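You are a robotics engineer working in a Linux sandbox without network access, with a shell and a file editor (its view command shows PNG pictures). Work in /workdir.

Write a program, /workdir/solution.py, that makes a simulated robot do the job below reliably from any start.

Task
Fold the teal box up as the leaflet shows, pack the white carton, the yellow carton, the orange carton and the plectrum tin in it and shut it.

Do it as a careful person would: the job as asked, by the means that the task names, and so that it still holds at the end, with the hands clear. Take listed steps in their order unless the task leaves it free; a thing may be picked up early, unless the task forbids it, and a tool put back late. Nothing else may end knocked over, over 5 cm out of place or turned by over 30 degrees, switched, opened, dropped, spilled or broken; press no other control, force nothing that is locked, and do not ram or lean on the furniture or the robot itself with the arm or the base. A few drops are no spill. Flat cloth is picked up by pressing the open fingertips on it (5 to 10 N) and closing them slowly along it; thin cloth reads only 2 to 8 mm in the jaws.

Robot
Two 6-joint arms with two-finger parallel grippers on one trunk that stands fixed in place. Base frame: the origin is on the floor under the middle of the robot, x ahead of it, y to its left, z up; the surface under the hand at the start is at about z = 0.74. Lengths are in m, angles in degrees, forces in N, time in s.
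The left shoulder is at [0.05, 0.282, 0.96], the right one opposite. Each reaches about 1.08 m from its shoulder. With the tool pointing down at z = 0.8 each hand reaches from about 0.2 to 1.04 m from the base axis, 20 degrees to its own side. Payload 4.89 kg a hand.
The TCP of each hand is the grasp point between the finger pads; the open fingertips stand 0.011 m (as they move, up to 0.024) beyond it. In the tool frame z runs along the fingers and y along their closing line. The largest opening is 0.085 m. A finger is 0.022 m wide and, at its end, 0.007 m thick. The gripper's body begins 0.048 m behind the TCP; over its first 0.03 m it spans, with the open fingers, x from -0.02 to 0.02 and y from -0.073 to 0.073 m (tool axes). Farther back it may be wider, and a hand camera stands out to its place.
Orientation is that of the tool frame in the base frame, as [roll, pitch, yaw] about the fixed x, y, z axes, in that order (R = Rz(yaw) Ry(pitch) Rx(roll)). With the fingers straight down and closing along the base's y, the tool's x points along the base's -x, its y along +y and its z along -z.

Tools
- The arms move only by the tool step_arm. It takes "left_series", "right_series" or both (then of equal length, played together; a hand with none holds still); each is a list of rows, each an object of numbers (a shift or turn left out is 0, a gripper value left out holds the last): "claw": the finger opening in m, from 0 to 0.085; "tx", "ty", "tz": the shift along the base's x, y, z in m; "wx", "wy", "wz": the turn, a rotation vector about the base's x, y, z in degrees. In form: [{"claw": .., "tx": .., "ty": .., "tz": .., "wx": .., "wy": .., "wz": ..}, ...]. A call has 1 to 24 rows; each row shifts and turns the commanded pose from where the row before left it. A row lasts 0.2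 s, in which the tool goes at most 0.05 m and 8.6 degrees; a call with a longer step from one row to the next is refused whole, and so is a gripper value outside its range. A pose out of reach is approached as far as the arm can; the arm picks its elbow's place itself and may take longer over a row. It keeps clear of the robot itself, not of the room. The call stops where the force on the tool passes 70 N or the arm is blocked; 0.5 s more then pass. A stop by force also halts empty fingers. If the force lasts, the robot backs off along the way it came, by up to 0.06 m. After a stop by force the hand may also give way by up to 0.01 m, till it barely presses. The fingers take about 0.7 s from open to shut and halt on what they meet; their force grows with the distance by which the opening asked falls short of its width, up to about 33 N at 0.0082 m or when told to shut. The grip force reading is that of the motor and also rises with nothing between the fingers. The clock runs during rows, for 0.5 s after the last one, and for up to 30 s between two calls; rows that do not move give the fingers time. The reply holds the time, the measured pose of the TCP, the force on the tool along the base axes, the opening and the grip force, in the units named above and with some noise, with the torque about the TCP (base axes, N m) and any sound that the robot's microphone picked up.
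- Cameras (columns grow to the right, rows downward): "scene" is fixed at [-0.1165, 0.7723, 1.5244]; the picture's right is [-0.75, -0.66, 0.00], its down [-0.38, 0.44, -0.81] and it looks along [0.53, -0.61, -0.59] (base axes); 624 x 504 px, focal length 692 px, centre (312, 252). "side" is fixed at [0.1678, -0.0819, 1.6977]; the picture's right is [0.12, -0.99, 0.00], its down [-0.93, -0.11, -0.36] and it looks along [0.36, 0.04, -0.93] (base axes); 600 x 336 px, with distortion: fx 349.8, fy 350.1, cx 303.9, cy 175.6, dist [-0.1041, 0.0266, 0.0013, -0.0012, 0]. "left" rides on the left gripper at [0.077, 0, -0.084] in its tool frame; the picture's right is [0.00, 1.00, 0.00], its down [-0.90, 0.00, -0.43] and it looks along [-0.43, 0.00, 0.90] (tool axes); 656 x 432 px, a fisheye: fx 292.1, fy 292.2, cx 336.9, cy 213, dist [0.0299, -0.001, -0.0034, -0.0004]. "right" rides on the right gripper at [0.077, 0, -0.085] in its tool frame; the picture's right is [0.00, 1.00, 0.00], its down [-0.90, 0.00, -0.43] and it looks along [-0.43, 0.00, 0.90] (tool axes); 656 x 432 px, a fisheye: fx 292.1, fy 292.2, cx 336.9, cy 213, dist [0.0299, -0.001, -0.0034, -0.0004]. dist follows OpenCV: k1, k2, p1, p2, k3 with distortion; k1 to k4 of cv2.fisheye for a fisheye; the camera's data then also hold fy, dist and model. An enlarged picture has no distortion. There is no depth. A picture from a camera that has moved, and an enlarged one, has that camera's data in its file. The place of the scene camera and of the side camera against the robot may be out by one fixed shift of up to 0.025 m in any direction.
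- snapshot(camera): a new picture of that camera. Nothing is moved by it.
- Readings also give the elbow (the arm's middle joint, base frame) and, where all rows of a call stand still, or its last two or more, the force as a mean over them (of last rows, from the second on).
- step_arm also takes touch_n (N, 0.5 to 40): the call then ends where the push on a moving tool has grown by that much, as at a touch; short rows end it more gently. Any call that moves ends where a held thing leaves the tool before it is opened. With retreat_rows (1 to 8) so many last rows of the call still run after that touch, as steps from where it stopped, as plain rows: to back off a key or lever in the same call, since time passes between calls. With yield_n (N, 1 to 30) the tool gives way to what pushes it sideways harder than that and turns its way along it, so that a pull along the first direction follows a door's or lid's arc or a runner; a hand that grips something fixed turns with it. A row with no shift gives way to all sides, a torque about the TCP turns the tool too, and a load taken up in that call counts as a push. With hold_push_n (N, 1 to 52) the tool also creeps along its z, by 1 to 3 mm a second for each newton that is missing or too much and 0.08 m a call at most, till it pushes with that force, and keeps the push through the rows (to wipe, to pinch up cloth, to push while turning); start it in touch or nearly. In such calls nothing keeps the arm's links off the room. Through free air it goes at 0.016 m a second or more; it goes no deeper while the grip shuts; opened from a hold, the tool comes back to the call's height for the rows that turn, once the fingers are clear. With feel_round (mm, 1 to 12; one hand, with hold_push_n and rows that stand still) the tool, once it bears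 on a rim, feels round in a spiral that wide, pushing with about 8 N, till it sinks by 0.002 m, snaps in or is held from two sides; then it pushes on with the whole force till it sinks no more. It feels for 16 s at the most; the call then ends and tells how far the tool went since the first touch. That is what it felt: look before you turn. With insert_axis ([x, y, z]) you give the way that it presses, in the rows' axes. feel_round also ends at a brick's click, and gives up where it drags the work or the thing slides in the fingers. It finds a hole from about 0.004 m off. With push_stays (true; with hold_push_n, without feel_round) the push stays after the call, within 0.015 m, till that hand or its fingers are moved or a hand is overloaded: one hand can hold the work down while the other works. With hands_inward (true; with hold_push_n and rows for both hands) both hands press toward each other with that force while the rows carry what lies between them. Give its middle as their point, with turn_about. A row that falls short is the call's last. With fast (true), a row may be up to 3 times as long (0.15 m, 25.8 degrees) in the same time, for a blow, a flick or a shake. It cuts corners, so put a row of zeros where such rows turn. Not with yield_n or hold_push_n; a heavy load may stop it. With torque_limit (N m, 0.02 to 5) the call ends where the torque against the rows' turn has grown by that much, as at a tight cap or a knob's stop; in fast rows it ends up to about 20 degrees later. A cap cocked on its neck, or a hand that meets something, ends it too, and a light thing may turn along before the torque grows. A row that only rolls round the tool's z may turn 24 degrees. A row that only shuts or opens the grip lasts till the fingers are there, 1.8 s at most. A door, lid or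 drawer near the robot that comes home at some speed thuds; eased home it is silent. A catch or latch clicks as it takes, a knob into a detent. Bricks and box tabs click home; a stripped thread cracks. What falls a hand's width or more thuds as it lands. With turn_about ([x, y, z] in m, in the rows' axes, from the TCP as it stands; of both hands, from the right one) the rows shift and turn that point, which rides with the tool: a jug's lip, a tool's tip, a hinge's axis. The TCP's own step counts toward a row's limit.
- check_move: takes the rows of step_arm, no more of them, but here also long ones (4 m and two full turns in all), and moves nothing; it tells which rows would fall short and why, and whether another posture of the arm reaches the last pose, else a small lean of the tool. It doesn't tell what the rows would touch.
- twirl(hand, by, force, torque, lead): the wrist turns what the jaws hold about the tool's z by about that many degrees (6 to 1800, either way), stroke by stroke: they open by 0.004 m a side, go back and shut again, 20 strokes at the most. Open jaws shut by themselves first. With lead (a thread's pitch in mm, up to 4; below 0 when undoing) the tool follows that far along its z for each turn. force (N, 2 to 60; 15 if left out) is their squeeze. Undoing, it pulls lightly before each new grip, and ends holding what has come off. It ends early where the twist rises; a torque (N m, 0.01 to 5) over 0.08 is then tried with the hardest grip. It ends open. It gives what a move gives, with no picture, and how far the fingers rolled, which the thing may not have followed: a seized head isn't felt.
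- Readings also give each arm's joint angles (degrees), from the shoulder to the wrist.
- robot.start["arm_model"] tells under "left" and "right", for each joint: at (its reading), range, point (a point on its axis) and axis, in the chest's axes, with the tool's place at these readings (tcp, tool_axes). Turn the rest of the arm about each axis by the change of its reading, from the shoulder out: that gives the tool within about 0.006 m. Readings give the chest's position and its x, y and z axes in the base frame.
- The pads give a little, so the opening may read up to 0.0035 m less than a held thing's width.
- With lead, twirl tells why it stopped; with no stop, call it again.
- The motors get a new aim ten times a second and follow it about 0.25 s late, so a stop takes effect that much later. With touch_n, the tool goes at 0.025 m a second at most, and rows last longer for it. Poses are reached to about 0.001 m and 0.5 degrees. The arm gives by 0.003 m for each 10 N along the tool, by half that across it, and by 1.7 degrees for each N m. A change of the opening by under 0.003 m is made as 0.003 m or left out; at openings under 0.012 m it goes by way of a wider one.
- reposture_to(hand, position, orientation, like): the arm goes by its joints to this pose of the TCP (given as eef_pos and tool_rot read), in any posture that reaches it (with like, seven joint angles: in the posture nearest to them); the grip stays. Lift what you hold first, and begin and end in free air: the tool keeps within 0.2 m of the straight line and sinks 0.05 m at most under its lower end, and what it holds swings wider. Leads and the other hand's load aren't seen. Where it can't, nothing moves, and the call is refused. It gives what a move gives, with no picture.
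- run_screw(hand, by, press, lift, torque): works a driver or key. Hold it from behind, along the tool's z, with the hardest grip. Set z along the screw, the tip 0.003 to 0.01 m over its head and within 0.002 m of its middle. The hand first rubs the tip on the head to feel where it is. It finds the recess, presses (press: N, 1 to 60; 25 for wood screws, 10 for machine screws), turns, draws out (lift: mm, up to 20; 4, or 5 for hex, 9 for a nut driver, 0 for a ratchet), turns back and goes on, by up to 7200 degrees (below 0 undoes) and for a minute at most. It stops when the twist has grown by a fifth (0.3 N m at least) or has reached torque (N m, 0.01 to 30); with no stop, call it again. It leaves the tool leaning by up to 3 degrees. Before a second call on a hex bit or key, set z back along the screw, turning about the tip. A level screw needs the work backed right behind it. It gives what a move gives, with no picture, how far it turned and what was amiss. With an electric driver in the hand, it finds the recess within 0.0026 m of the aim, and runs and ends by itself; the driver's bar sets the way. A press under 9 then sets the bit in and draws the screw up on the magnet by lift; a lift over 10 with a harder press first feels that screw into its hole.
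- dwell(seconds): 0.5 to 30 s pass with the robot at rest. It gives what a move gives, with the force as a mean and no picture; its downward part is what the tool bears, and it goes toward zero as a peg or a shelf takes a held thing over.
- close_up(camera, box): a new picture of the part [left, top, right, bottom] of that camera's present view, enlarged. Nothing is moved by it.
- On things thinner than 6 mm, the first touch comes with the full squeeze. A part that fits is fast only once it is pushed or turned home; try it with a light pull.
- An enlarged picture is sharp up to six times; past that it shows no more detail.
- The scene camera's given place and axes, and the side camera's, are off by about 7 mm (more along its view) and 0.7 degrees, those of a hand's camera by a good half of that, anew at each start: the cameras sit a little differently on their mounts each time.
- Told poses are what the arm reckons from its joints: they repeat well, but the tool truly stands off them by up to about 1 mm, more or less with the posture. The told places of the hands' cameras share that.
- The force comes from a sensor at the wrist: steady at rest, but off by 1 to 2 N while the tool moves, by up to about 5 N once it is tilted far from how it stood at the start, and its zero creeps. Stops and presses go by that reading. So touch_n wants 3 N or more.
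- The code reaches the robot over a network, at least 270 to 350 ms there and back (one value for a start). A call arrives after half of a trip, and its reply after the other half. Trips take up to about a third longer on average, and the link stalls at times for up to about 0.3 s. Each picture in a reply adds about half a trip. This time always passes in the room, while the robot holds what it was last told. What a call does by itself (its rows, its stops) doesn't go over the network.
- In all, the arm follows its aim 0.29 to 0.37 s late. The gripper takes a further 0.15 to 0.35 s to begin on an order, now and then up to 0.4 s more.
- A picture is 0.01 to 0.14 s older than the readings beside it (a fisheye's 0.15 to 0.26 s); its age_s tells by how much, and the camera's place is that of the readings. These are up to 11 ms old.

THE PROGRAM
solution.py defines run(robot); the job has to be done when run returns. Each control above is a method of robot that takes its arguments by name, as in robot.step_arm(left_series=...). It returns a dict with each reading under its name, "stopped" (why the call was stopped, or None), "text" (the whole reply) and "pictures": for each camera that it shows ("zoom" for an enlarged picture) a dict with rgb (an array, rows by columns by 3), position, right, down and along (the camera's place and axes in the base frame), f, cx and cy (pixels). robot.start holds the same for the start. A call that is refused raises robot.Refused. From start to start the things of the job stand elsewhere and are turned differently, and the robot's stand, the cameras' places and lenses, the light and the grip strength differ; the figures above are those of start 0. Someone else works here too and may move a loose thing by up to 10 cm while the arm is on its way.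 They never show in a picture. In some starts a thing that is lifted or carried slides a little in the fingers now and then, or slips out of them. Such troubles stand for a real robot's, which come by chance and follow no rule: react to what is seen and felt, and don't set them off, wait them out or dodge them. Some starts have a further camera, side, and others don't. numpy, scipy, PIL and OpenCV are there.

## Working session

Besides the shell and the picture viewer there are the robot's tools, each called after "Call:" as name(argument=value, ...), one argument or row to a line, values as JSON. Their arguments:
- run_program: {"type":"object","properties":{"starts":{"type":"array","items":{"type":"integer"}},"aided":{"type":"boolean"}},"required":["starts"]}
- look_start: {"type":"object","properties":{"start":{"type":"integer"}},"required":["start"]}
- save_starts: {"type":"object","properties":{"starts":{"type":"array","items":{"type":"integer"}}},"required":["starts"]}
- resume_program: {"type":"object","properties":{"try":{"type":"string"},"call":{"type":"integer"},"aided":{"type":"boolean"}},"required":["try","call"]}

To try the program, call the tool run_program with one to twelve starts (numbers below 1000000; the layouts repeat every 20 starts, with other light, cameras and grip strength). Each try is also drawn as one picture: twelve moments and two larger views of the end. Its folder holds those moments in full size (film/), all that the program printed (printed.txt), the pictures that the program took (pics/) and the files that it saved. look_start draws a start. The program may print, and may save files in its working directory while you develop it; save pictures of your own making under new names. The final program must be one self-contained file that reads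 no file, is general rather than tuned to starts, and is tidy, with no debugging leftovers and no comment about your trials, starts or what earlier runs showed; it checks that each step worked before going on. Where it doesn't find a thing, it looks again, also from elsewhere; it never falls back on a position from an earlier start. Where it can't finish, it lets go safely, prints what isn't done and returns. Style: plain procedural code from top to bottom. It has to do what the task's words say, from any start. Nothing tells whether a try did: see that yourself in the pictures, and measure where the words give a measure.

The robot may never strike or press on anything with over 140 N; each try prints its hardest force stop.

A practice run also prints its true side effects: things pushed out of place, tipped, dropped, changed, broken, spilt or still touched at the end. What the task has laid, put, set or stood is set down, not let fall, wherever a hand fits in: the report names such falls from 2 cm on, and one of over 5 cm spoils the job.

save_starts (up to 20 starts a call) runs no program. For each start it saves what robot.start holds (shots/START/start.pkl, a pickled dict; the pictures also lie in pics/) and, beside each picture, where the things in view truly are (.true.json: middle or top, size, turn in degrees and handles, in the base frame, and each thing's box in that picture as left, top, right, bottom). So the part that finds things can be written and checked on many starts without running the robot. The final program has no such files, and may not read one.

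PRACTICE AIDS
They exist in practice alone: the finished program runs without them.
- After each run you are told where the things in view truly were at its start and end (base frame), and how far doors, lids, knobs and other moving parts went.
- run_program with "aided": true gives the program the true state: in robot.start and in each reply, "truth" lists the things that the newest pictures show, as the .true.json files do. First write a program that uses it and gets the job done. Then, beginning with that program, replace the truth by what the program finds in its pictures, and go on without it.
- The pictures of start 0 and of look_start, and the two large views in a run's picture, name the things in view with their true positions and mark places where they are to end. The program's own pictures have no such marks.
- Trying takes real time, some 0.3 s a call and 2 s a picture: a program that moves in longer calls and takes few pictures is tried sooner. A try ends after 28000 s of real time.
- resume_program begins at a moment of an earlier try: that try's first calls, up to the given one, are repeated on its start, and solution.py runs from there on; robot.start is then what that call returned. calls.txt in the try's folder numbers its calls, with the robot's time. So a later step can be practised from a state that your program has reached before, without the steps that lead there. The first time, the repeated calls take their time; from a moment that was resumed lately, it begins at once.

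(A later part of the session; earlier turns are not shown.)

View /tmp/m.png

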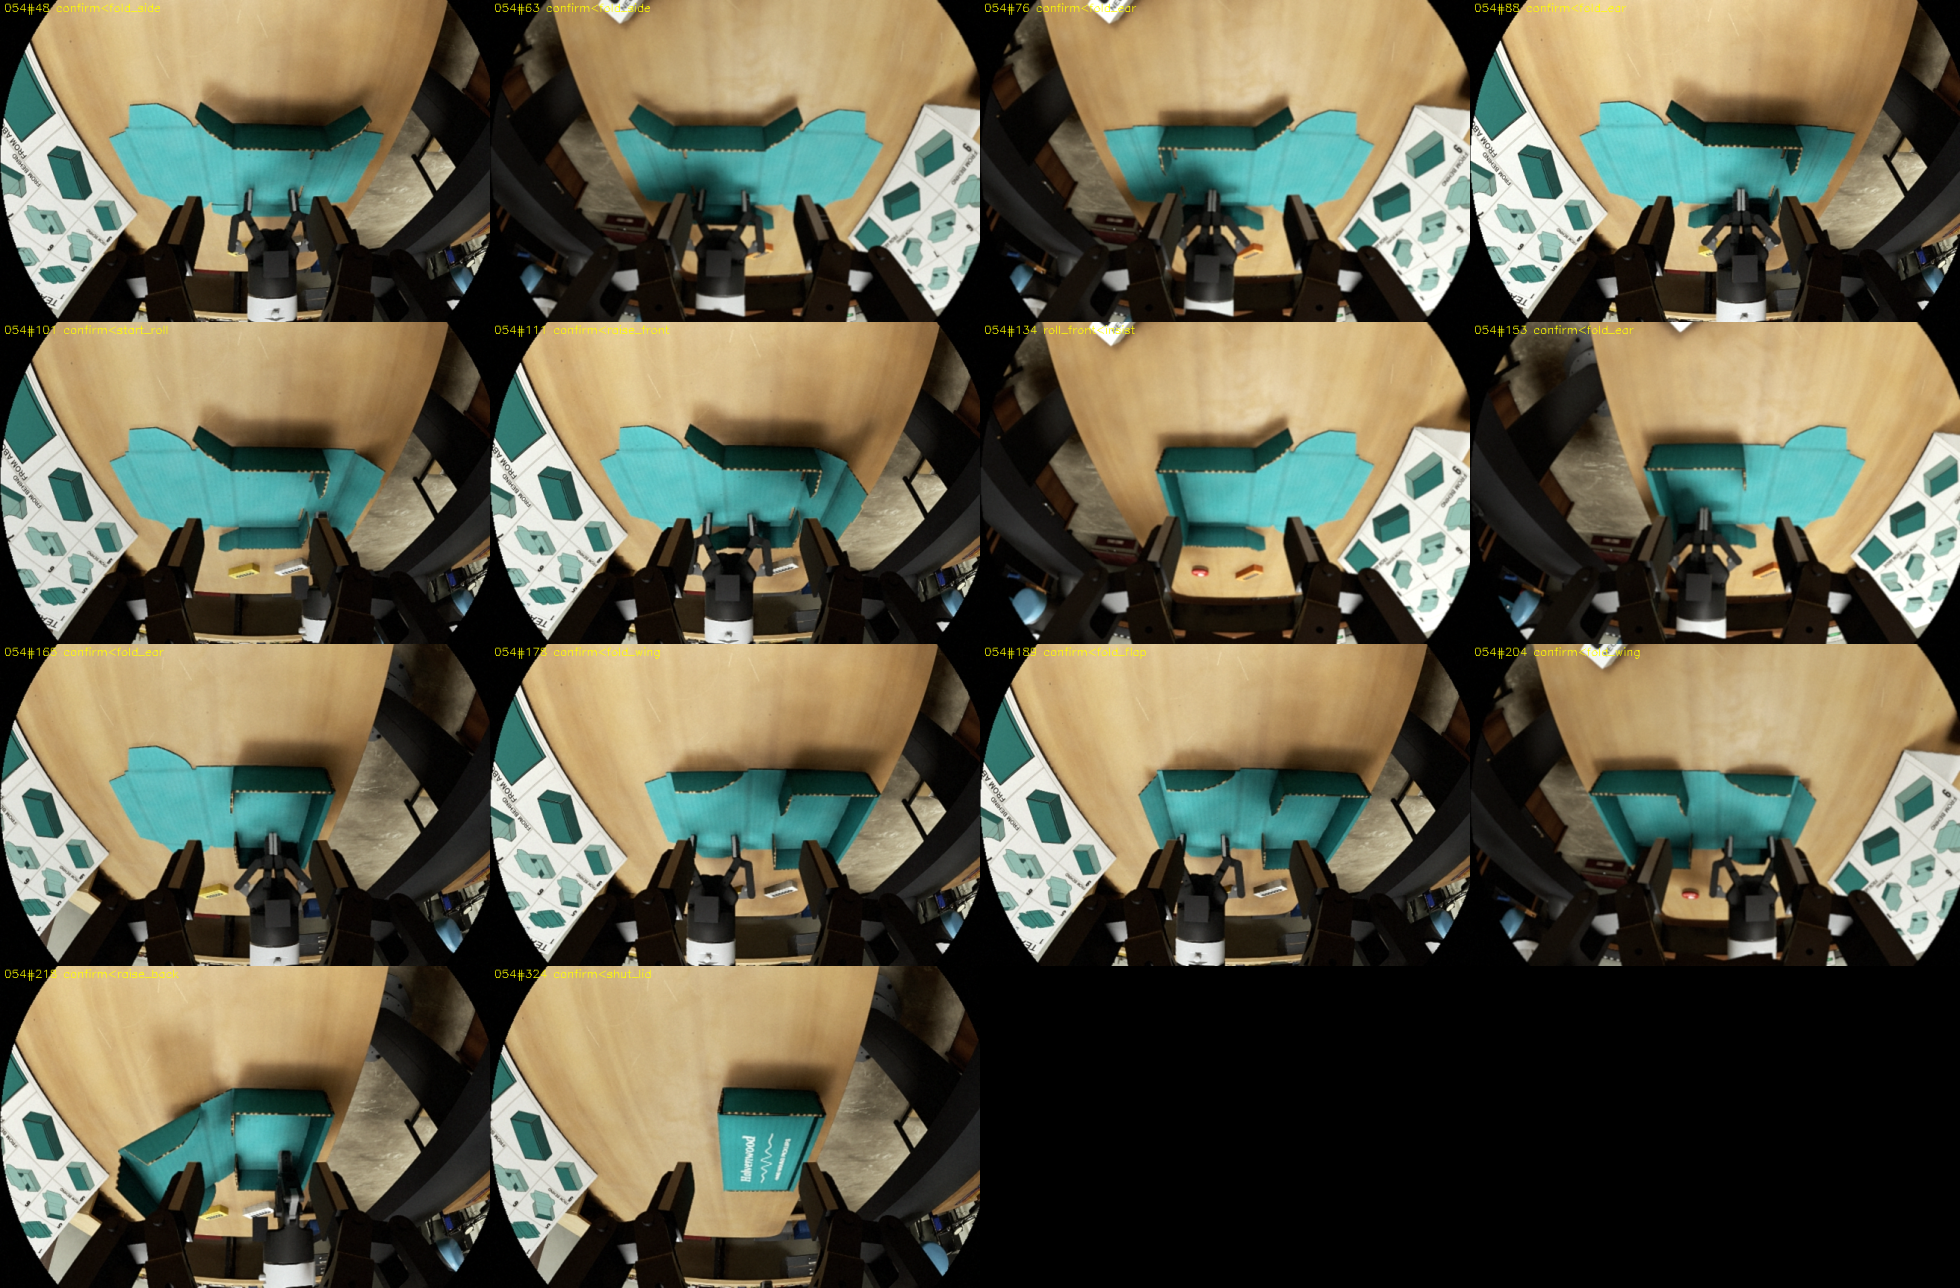

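```bash
cd /workdir; wc -l dev/*.py; cat dev/core.py dev/see.py
```

```text
  199 dev/core.py
   97 dev/dbg.py
  134 dev/dry.py
   25 dev/e1.py
   38 dev/e2.py
   22 dev/e3.py
  315 dev/fold.py
  264 dev/job.py
   14 dev/lay.py
   80 dev/lib0.py
   24 dev/mk.py
   15 dev/mont.py
  186 dev/see.py
   17 dev/t1.py
   35 dev/t2.py
   17 dev/t3.py
   19 dev/t4.py
   17 dev/t5.py
   17 dev/t6.py
   82 dev/things.py
   71 dev/track.py
   29 dev/util.py
   34 dev/vw.py
 1751 total
"""Folds the teal box, packs the three cartons and the plectrum tin in it and shuts it.

Lengths are in mm and angles in degrees. The box frame has its origin on the table under the middle of the
box's floor, y toward the lid and x to the right. A waypoint is (place of the TCP, rotation, opening).
"""
import re

import cv2
import numpy as np
from scipy.spatial.transform import Rotation as Rot

HANDS = ("left", "right")
UP = np.array([0.0, 0.0, 1.0])
S = {}


class Snag(Exception):
    """A move or a look went wrong; the step can be tried again."""


class GiveUp(Exception):
    """A step keeps failing."""


# ---------------------------------------------------------------- frames and moves

def cosd(a):
    return np.cos(np.radians(a))


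def sind(a):
    return np.sin(np.radians(a))


def wrapped(a, period=360):
    return (a + period / 2) % period - period / 2


def heading(a):
    return np.array([cosd(a), sind(a), 0.0])


def turned(a):
    return Rot.from_euler("z", a, degrees=True)


def other(hand):
    return "left" if hand == "right" else "right"


def side_of(hand):
    return 1 if hand == "right" else -1


def outward(hand):
    return 0 if hand == "right" else 180


def world(p):
    box = S["box"]
    return turned(box["yaw"]).apply(p) + [box["x"], box["y"], box["z"]]


def local(p):
    return turned(-S["box"]["yaw"]).apply(p - world([0, 0, 0]))


def measured(hand):
    return 1000 * np.array(S["reply"][hand + "_eef_pos"]), Rot.from_euler("xyz", S["reply"][hand + "_tool_rot"], degrees=True)


def force(hand):
    return np.array(S["reply"].get(hand + "_mean force", S["reply"][hand + "_ft_force"]), float)


def gap(hand):
    return 1000 * S["reply"][hand + "_opening"]


def finger_length(opening):
    """How far the fingertips stand beyond the TCP."""
    return np.sqrt(57.15 ** 2 - (opening / 2 - 5.2) ** 2) - 32.9


def fingertips(hand):
    p, R = measured(hand)
    return p + R.apply([0, 0, finger_length(gap(hand))])


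def attitude(camera, lean=0.0, toward=0.0, sideways=0.0):
    """Fingers down with the camera at that heading; then the top of the hand is leant over."""
    x = heading(camera)
    upright = Rot.from_matrix(np.column_stack([x, np.cross(-UP, x), -UP]))
    return Rot.from_rotvec(lean * heading(toward + 90), degrees=True) * Rot.from_rotvec([0, sideways, 0], degrees=True) * upright


def spot(p, R, opening=0.0, finger=0):
    """Waypoint with the inner corner of one fingertip (finger = +-1), or the middle of both, at p."""
    return np.array(p, float) - R.apply([0, finger * opening / 2, finger_length(opening)]), R, opening


def tip(p, R, opening=0.0, finger=0):
    """The same, given in the box frame."""
    return spot(world(p), turned(S["box"]["yaw"]) * R, opening, finger)


def shifted(hand, shift):
    p, R, opening = S["aim"][hand]
    return p + np.array(shift, float), R, opening


def above(point, height):
    p, R, opening = point
    return p + UP * max(0.0, S["box"]["z"] + height - (p + R.apply([0, 0, finger_length(opening)]))[2]), R, opening


def risen(hand, height=75):
    return above(S["aim"][hand], height)


def slowly(step, point):
    return point + (step,)


def wrist_angle(hand, R):
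    """Heading of a hand's camera, counted within the range through which the wrist can turn."""
    x, middle = R.apply([1, 0, 0]), 180 + 30 * side_of(hand)
    return middle + wrapped(np.degrees(np.arctan2(x[1], x[0])) - middle)


def rows_of(paths, step, turn):
    """Cuts the hands' paths into equally many poses, no more than step and turn apart."""
    poses = {hand: [S["aim"][hand]] for hand in paths}
    for points in zip(*paths.values()):
        legs, n = [], 1
        for hand, point in zip(paths, points):
            p, R, _ = poses[hand][-1]
            swing = wrist_angle(hand, point[1]) - wrist_angle(hand, R)
            tilt = (turned(-swing) * point[1] * R.inv()).as_rotvec(degrees=True)
            legs.append((hand, p, R, point, swing, tilt))
            n = max(n, np.linalg.norm(point[0] - p) / (point[3:] or [step])[0], np.linalg.norm(tilt + swing * UP) / turn)
        for k in np.linspace(0, 1, 1 + int(np.ceil(n - 1e-6)))[1:]:
            for hand, p, R, point, swing, tilt in legs:
                poses[hand].append((p + k * (point[0] - p), turned(k * swing) * Rot.from_rotvec(k * tilt, degrees=True) * R, point[2]))
    return poses


def check_load():
    """Raises a Snag if what a hand carried is gone from its fingers, and notes where that was."""
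    if S["load"]:
        hand, name = S["load"]
        if "left the tool" in (S["reply"]["stopped"] or "") or gap(hand) < S["aim"][hand][2] + 0.8:
            S["load"], S["things"][name]["at"][:2] = None, fingertips(hand)[:2]
            raise Snag("it slipped out of the fingers")


def move(paths, step=40.0, turn=8.0, still=0, **options):
    """Runs the hands along their waypoints. True if a touch ended the move."""
    poses = {hand: p[1:] + p[-1:] * still for hand, p in rows_of(paths, step, turn).items()}
    done, total = 0, len(poses[next(iter(paths))])
    while done < total:
        series = {hand + "_series": [] for hand in paths}
        for hand in paths:
            for p, R, opening in poses[hand][done:done + 24]:
                p0, R0, opening0 = S["aim"][hand]
                numbers = np.r_[(p - p0) / 1000, (R * R0.inv()).as_rotvec(degrees=True)].tolist()
                claw = {"claw": float(opening) / 1000} if opening != opening0 else {}
                series[hand + "_series"].append(dict(zip(("tx", "ty", "tz", "wx", "wy", "wz"), numbers), **claw))
                S["aim"][hand] = p, R, opening
        S["reply"] = S["robot"].step_arm(**series, **options)
        S["clicks"] += sum(line.count("click") for line in re.findall(r"heard:.*", S["reply"]["text"]))
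        stop = S["reply"]["stopped"] or ("out of reach" if "out of reach" in S["reply"]["text"] else None)
        if not stop:
            done += 24
            continue
        row = re.search(r"row (\d+)", stop)
        done = min(total, done + (int(row.group(1)) if row else 1)) - 1
        for hand in paths:
            S["aim"][hand] = measured(hand) + (poses[hand][done][2],)
            S["holding"].pop(hand, None)
        if "as much as was asked" in stop:
            return True
        if "left the tool" not in stop:
            raise Snag(stop)
        check_load()
        done = 1 + min(range(max(0, done - 6), done + 1), key=lambda i: sum(np.linalg.norm(poses[h][i][0] - S["aim"][h][0]) for h in paths))
    for hand in set(S["holding"]) & set(paths):
        del S["holding"][hand]
        S["aim"][hand] = (measured(hand)[0] + 0.4 * UP,) + S["aim"][hand][1:]
    return False


def go(hand, *points, **options):
    return move({hand: points}, **options)


def gently(hand, *points, limit=16, **options):
    if go(hand, *points, touch_n=limit, **options):
        raise Snag("the fingers met more resistance than they should")


# ---------------------------------------------------------------- seeing the box

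def both_sides(points):
    return points + [(-x, y) for x, y in points[::-1]]


# Panels of the flat blank: parent, a point on the hinge, the way the panel points from it, outline.
PANELS = {
    "floor": (None, (0, 0), 0, both_sides([(91.5, -59), (91.5, 59)])),
    "front": ("floor", (0, -59), -90, both_sides([(93, -104.2), (93, -59)])),
    "ledge": ("front", (0, -104.2), -90, both_sides([(88.5, -110.9), (88.5, -104.2)])),
    "inner": ("ledge", (0, -110.9), -90, both_sides([(32, -154.5), (35, -157.6), (65, -157.6), (68, -154.5), (86.5, -154.5), (88.5, -110.9)])),
    "back": ("floor", (0, 59), 90, both_sides([(93, 59), (93, 104)])),
    "lid": ("back", (0, 104), 90, both_sides([(87, 104), (87, 212)])),
    "flap": ("lid", (0, 212), 90, both_sides([(82, 212), (71, 249.5)])),
}
for name, s in (("left", -1), ("right", 1)):
    for part, parent, hinge, out, outline in (
            ("side", "floor", (91.5, 0), 90 - 90 * s, [(91.5, -56), (136.7, -56), (136.7, 56), (91.5, 56)]),
            ("front ear", name + " side", (0, -56), -90, [(94.5, -56), (94.5, -115), (125, -115), (135, -96), (135, -56)]),
            ("back ear", name + " side", (0, 56), 90, [(94.5, 56), (135, 56), (135, 90), (125, 108.5), (94.5, 108.5)]),
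            ("wing", "lid", (87, 0), 90 - 90 * s, [(87, 110.5), (95, 113), (105, 119.5), (115, 132.5), (122, 146.5), (124.7, 155), (124.7, 192.3), (87, 206.3)])):
        PANELS[f"{name} {part}"] = (parent, (s * hinge[0], hinge[1]), out, [(s * x, y) for x, y in outline][::s])


def wood_gain(rgb):
    warm = rgb[rgb[..., 0] > 1.15 * rgb[..., 2]]
    return np.array([210, 183, 135]) / np.median(warm[warm[:, 0] >= np.percentile(warm[:, 0], 60)], axis=0)


def look(hand):
    """A picture from a hand, with the camera's brightness and colour cast evened out on the table's wood."""
    view = S["robot"].snapshot(camera=hand)["pictures"][hand]
    if hand not in S["gain"]:
        S["gain"][hand] = wood_gain(view["rgb"])
    return {**view, "hand": hand, "rgb": np.float32(view["rgb"] * S["gain"][hand])}


def eye(view):
    """Corrected place and axes of the camera that took a view."""
    fix = S["fix"][view["hand"]]
    axes = np.column_stack([view["right"], view["down"], view["along"]])
    return 1000 * np.array(view["position"]) + axes @ fix[:3], axes @ Rot.from_rotvec(fix[3:], degrees=True).as_matrix()


def project(view, points):
    place, axes = eye(view)
    p = (points - place) @ axes
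    r = np.hypot(p[..., 0], p[..., 1]) + 1e-9
    a = np.minimum(np.arctan2(r, p[..., 2]), 1.6)
    a = a * np.polyval([*view["dist"][::-1], 1], a * a)
    return p[..., :2] * (a / r)[..., None] * [view["f"], view["fy"]] + [view["cx"], view["cy"]]


def colours(view, pixels):
    pixels = pixels.astype(np.float32)
    return cv2.remap(view["rgb"], pixels[..., 0], pixels[..., 1], cv2.INTER_LINEAR)


def tealness(rgb):
    return (rgb[..., 1] + rgb[..., 2]) / 2 - rgb[..., 0]


def is_lit(rgb):
    return rgb.max(-1) > 55


def is_teal(rgb):
    return tealness(rgb) > 0.16 * rgb.max(-1) + 5


def grid(centre, yaw, half, step, z):
    """Level grid of points round a centre; rows run along the heading yaw."""
    u, v = np.meshgrid(*[np.arange(-round(h / step), round(h / step) + 1) * step for h in half])
    return np.array([*centre[:2], z]) + u[..., None] * heading(yaw) + v[..., None] * heading(yaw + 90)


def panel_frames(pose):
    frames = {None: (Rot.from_euler("z", pose["yaw"], degrees=True).as_matrix(), np.array([pose["x"], pose["y"], pose["z"] + 1.5]))}
    for name, (parent, hinge, out, _) in PANELS.items():
        R, t = frames[parent]
        Q = cv2.Rodrigues(np.radians(pose.get(name, 0)) * heading(out - 90))[0]
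        frames[name] = R @ Q, t + R @ (np.eye(3) - Q) @ [*hinge, 0]
    return frames


def rim_of(outline, step=5):
    """Points along an outline, with the outward direction at each."""
    points, normals = [], []
    for a, b in zip(np.array(outline), np.roll(outline, -1, 0)):
        n = int(np.ceil(np.linalg.norm(b - a) / step))
        points += [[*(a + (b - a) * k / n), 0] for k in range(n)]
        normals += [np.array([b[1] - a[1], a[0] - b[0], 0]) / np.linalg.norm(b - a) * (1 < k < n - 1) for k in range(n)]
    return np.array(points), np.array(normals)


RIMS = {name: rim_of(panel[3]) for name, panel in PANELS.items()}


def faces(view, pose, swell=0.0):
    """Rim of each panel's face that looks toward the camera, in the base frame."""
    frames, place, rims = panel_frames(pose), eye(view)[0], {}
    for name, (points, normals) in RIMS.items():
        R, t = frames[name]
        rims[name] = (points + swell * normals) @ R.T + t + 1.5 * R[:, 2] * np.sign((place - t) @ R[:, 2])
    return rims


def match_outline(view, pose, span):
    """Pairs the points on the box's outline in a view with the nearby edges of the teal."""
    rims = faces(view, pose)
    mask = np.zeros(view["rgb"].shape[:2], np.float32)
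    for rim in rims.values():
        cv2.fillPoly(mask, [np.int32(16 * project(view, rim))], 1, shift=4)
    pixels = project(view, np.vstack(list(rims.values())))
    along = np.vstack([np.roll(p, -1, 0) - np.roll(p, 1, 0) for p in (project(view, rim) for rim in rims.values())])
    swollen = project(view, np.vstack(list(faces(view, pose, 1.0).values()))) - pixels
    normal = along[:, ::-1] * [1, -1] / (np.linalg.norm(along, axis=1, keepdims=True) + 1e-9)
    normal *= np.sign(np.round((normal * swollen).sum(1, keepdims=True), 3))
    steps = np.arange(-span - 3, span + 3.1, 0.5)
    line = (pixels[:, None] + steps[:, None] * normal[:, None]).astype(np.float32)
    covered = cv2.remap(mask, line[..., 0], line[..., 1], cv2.INTER_LINEAR)
    free = normal.any(1) & (covered[:, (steps > 2) & (steps < 5)].max(1) < 0.1)
    rgb = colours(view, line)
    teal = tealness(rgb)
    fall = (teal[:, :-12] - teal[:, 12:] + 2 * (teal[:, 4:-8] - teal[:, 8:-4])) * is_teal(rgb[:, :-12]) * (~is_teal(rgb) & is_lit(rgb))[:, 12:]
    best, rows = (fall * (1 - 0.3 * np.abs(steps[6:-6]) / span)).argmax(1), np.arange(len(line))
    window = teal[rows[:, None], best[:, None] + np.arange(13)]
    inside = (window - window[:, -1:]) / (window[:, :1] - window[:, -1:] + 1e-6)
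    offset = steps[best] + 0.5 * (np.clip(inside, 0, 1).sum(1) - 0.5)
    good = free & (fall[rows, best] > 0)
    expected = free & is_lit(rgb[:, np.abs(steps) < 4]).all(1)
    return good, normal[good], (pixels + offset[:, None] * normal)[good], expected.sum()


def fit_box(views, pose, doubt, calibrate=False, spans=(12, 8, 5, 3, 3)):
    """Refines the entries of pose that have a doubt. Gives the pose and the share of the outline that agrees."""
    keys = list(doubt)
    start = np.array([pose[k] for k in keys] + [0.0] * 12 * calibrate)
    sigma = np.array([doubt[k] for k in keys] + [4, 4, 4, 0.6, 0.6, 0.6] * 2 * calibrate)

    def unpack(x):
        if calibrate:
            S["fix"] = dict(zip(HANDS, x[len(keys):].reshape(2, 6)))
        return {**pose, **dict(zip(keys, x))}

    def misses(x):
        p = unpack(x)
        return np.concatenate([((project(v, np.vstack(list(faces(v, p).values()))[good]) - found) * normal).sum(1)
                               for v, (good, normal, found, _) in zip(views, matches)])

    x = start.copy()
    for span in spans:
        matches = [match_outline(v, unpack(x), span) for v in views]
        miss = misses(x)
        J = np.column_stack([(misses(x + 0.1 * e) - miss) / 0.1 for e in np.eye(len(x))])
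        step = np.zeros(len(x))
        for _ in range(8):
            w = 0.3 / (1 + ((miss + J @ step) / (span / 4)) ** 2)
            step = -np.linalg.solve(J.T * w @ J + np.diag(sigma ** -2.0), J.T * w @ miss + (x - start) / sigma ** 2)
        x += step
    miss = misses(x)
    return unpack(x), (np.abs(miss) < 1.5).sum() / max(20, sum(m[3] for m in matches))


def search_box(views, pose, yaws, half, step=5):
    """Slides the box's outline over the teal that the views show on the table and gives the best pose."""
    z = pose["z"] + 3
    table = grid([pose["x"], pose["y"]], 0, np.add(half, 300), step, z)
    evidence = [2 * np.float32(is_teal(rgb)) - np.float32(is_lit(rgb) | is_teal(rgb)) for rgb in (colours(v, project(v, table)) for v in views)]
    best = -np.inf, pose
    for yaw in yaws:
        score = 0
        for view, seen in zip(views, evidence):
            place, shape = eye(view)[0], np.zeros((600 // step + 1,) * 2, np.float32)
            for rim in faces(view, {**pose, "yaw": yaw}).values():
                shadow = place + (rim - place) * (place[2] - z) / np.maximum(place[2] - rim[:, 2:], 10)
                cv2.fillPoly(shape, [np.int32(16 * (shadow[:, :2] - [pose["x"], pose["y"]] + 300) / step)], 1, shift=4)
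            score = score + cv2.matchTemplate(seen, shape, cv2.TM_CCORR)
        row, column = np.unravel_index(score.argmax(), score.shape)
        if score.max() > best[0]:
            x, y, _ = table[row + 300 // step, column + 300 // step]
            best = score.max(), {**pose, "x": x, "y": y, "yaw": yaw}
    return best[1]
```

```bash
cd /workdir; cat dev/things.py dev/track.py
```

```text
# ---------------------------------------------------------------- seeing the cartons, the tin and the table

CARTONS = ("white carton", "yellow carton", "orange carton")
TIN = "plectrum tin"


def peaks(score, least):
    return np.argwhere((score > least) & (score == cv2.dilate(score, np.ones((9, 9)))))


def apart(found):
    kept = []
    for one in sorted(found, key=lambda f: -f["score"]):
        if all(np.linalg.norm(one["at"] - k["at"]) > 27 for k in kept):
            kept.append(one)
    return kept


def carton_top(step):
    """Brightness of a carton's top: a dark bar with six dots, and a line of print beside it."""
    u, v, _ = grid([0, 0], 0, (38, 15), step, 0).transpose(2, 0, 1)
    bar = np.hypot(np.maximum(abs(u) - 25, 0), np.maximum(abs(v - 6) - 2, 0))
    dots = np.hypot((u % 8.9) - 4.45, v - 6) + 9 * (abs(u) > 27)
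    top = 1 - np.clip((5 - bar) / step + 0.5, 0, 1) + np.clip((2.5 - dots) / step + 0.5, 0, 1) - 0.3 * (abs(u) < 31) * (abs(v + 8.7) < 3.5)
    return cv2.GaussianBlur(np.float32(top), (0, 0), 1.2 / step)


def cartons_in(view, centre, half, step=2.0, yaws=range(0, 180, 6), least=0.76):
    """Cartons with their tops level with centre and within half of it, the best first."""
    found = []
    for yaw in yaws:
        points = grid(centre, yaw, (half + 40, half + 16), step, centre[2])
        rgb = colours(view, project(view, points))
        red = cv2.GaussianBlur(rgb[..., 0], (0, 0), 0.7)
        flat = (red + 5) / (cv2.morphologyEx(red, cv2.MORPH_CLOSE, np.ones((int(18 / step) | 1, 1))) + 5)
        for top in (carton_top(step), carton_top(step)[::-1, ::-1].copy()):
            score = cv2.matchTemplate(flat, top, cv2.TM_CCOEFF_NORMED)
            for row, column in peaks(score, least):
                part = np.s_[row:row + top.shape[0], column:column + top.shape[1]]
                colour = np.median(rgb[part][top > 0.93], axis=0)
                lettering = flat[part][abs(top - 0.7).mean(1) < 0.1, int(9 / step):-int(9 / step)].std(1).mean()
                if tealness(colour) < 0.1 * colour[0] and colour[0] > 60 and red[part].std() > 0.1 * colour[0]:
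                    found.append({"score": score[row, column] + lettering, "at": points[row + top.shape[0] // 2, column + top.shape[1] // 2],
                                  "yaw": yaw, "colour": colour})
    return apart(found)


def tins_in(view, centre, half, step=2.0, least=0.75):
    """The same for the tin, which is red, or white where it glares, but never yellowish like the table."""
    points = grid(centre, 0, (half + 36, half + 36), step, centre[2])
    rgb = colours(view, project(view, points))
    yellow = (rgb[..., 1] - rgb[..., 2]) / (rgb[..., 0] + 1)
    metal = np.clip(1.6 - 9 * yellow, 0, 1) * (rgb[..., 0] > rgb[..., 1] - 8) * (rgb[..., 0] > 45)
    around, place = grid([0, 0], 0, (36, 36), step, 0)[..., :2], eye(view)[0]
    wall = 16 / (place[2] - centre[2] + 16) * (half < 30)
    discs = [24 * (1 - k * wall) - np.linalg.norm(around - k * wall * (place - centre)[:2], axis=2) for k in (0, 0.5, 1)]
    shape = np.float32(np.clip(np.max(discs, axis=0) / step + 0.5, 0, 1))
    score = cv2.matchTemplate(np.float32(metal), shape, cv2.TM_CCOEFF) / (shape.var() * shape.size)
    n = len(shape) // 2
    return apart([{"score": score[r, c], "at": points[r + n, c + n], "yaw": 0} for r, c in peaks(score, least)])


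def steepest_rise(profile, places, allowed):
    rise = profile[6:] - profile[:-6]
    return places[3:-3][np.argmax(np.convolve(rise, [1, 2, 3, 2, 1], "same") * allowed[3:-3])]


def measure_table(views):
    """Finds the table's near edge and the foot of the leaflet, from how warm the colours are."""
    points = grid([600, 0], 0, (450, 700), 4, S["box"]["z"])
    x, y, near = points[0, :, 0], points[:, 0, 1], abs(local(points.reshape(-1, 3)).reshape(points.shape) - [0, 46, 0])
    rgb = np.stack([colours(view, project(view, points)) for view in views])
    usable = is_lit(rgb) & ~is_teal(rgb)
    warm = ((rgb[..., 0] - rgb[..., 2]) / (rgb.max(-1) + 1) * usable).sum(0) / np.maximum(usable.sum(0), 1)
    blank = (near[..., 0] < 143) & (near[..., 1] < 210)
    wood = np.median(warm[~blank & (near[..., 0] < 220) & (near[..., 1] < 150)])
    warm = np.where(blank, 1, np.minimum(warm / wood, 1))
    edge = steepest_rise(np.median(warm[abs(y) < 400], 0), x, (x > 190) & (x < S["box"]["x"]))
    paper = cv2.morphologyEx(np.uint8(warm < 0.45), cv2.MORPH_OPEN, np.ones((15, 15)))[abs(y) < 300].any(0) & (x > edge + 300)
    return {"edge": edge, "leaflet": x[paper].min() if paper.any() else x[-1]}


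def on_table(at):
    return S["table"]["edge"] + 15 < at[0] < S["table"]["leaflet"] - 20 and abs(at[1]) < 500


def find_things(views):
    """Finds the three cartons and the tin. The palest carton is the white one, the reddest the orange one."""
    table = S["table"]
    for more in ([], [(table["edge"] + 170, 0, 320, 220, 0, 10, 0), (table["edge"] + 320, 0, 320, 220, 0, 10, 0)]):
        views = views + look_round(more)
        cartons, tins = [[f for view in views for f in finder(view, np.array([520, -220 * side_of(view["hand"]), S["box"]["z"] + height]), 300)
                          if on_table(f["at"])]
                         for finder, height in ((cartons_in, 20), (tins_in, 16))]
        if len(apart(cartons)) >= 3 and tins:
            break
    else:
        raise Snag("not all four things are in sight")
    best = apart(cartons)[:3]
    for one in best:
        r, g, b = np.mean([f["colour"] for f in cartons if np.linalg.norm(f["at"] - one["at"]) < 20], axis=0)
        one["pallor"], one["hue"] = b / r, (g - b) / (r - b + 1)
    white, *coloured = sorted(best, key=lambda f: -f["pallor"])
    S["things"] = dict(zip(CARTONS + (TIN,), [white, *sorted(coloured, key=lambda f: -f["hue"]), apart(tins)[0]]))


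def closely(view, name, at, yaw):
    if name == TIN:
        return tins_in(view, at, 8, 0.5, 0.6)
    return cartons_in(view, at, 16, 0.5, yaw + np.arange(-6, 6.1, 1.5), 0.7)


def sight_thing(hand, name):
    """Finds a thing again under a hand's camera, and tells how far it is from where it was thought to be."""
    view, thing = look(hand), S["things"][name]
    others = [t["at"] for n, t in S["things"].items() if n != name]
    for rough in (tins_in if name == TIN else cartons_in)(view, thing["at"], 140):
        for fine in closely(view, name, rough["at"], rough["yaw"])[:1]:
            if all(np.linalg.norm((fine["at"] - at)[:2]) > 20 for at in others):
                moved = np.linalg.norm(fine["at"] - thing["at"]) + 0.5 * abs(wrapped(fine["yaw"] - thing["yaw"], 180)) * (name != TIN)
                thing.update(at=fine["at"], yaw=fine["yaw"])
                return moved
    raise Snag(f"the {name} is not in sight")


def hunt(name):
    """Looks for a thing anew: from high above its last known place, then from all over the table."""
    thing, hand, edge = S["things"][name], hand_for(name), S["table"]["edge"]
    others = [t["at"] for n, t in S["things"].items() if n != name]
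    stand_aside(other(hand))
    go(hand, risen(hand, 170), spot([thing["at"][0] + 30, thing["at"][1], S["box"]["z"] + 170], attitude(180), 60), still=1)
    for places in (None, [(470, 0, 190, 345, 0, 12, 0)], [(630, 0, 190, 345, 0, 8, 0)], [(edge + 170, 0, 320, 220, 0, 10, 0), (edge + 320, 0, 320, 220, 0, 10, 0)]):
        found = [f for view in (look_round(places) if places else [look(hand)]) for f in (tins_in if name == TIN else cartons_in)(view, thing["at"], 220)
                 if on_table(f["at"]) and all(np.linalg.norm((f["at"] - at)[:2]) > 25 for at in others)]
        if found:
            best = min(found, key=lambda f: np.linalg.norm(f["at"] - thing["at"]))
            return thing.update(at=best["at"], yaw=best["yaw"])
    raise Snag(f"the {name} is nowhere to be seen")


def sight_held(hand, name):
    across = S["aim"][hand][1].apply([1, 0, 0])
    found = closely(look(hand), name, fingertips(hand) + 12 * UP, np.degrees(np.arctan2(across[1], across[0])))
    if not found:
        raise Snag(f"the {name} is not between the fingers")
    return found[0]


def sight_box(hand, *changed):
    pose, agreement = fit_box([look(hand)], S["box"], {"x": 8, "y": 8, "yaw": 4})
    S["box"].update(pose)
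```

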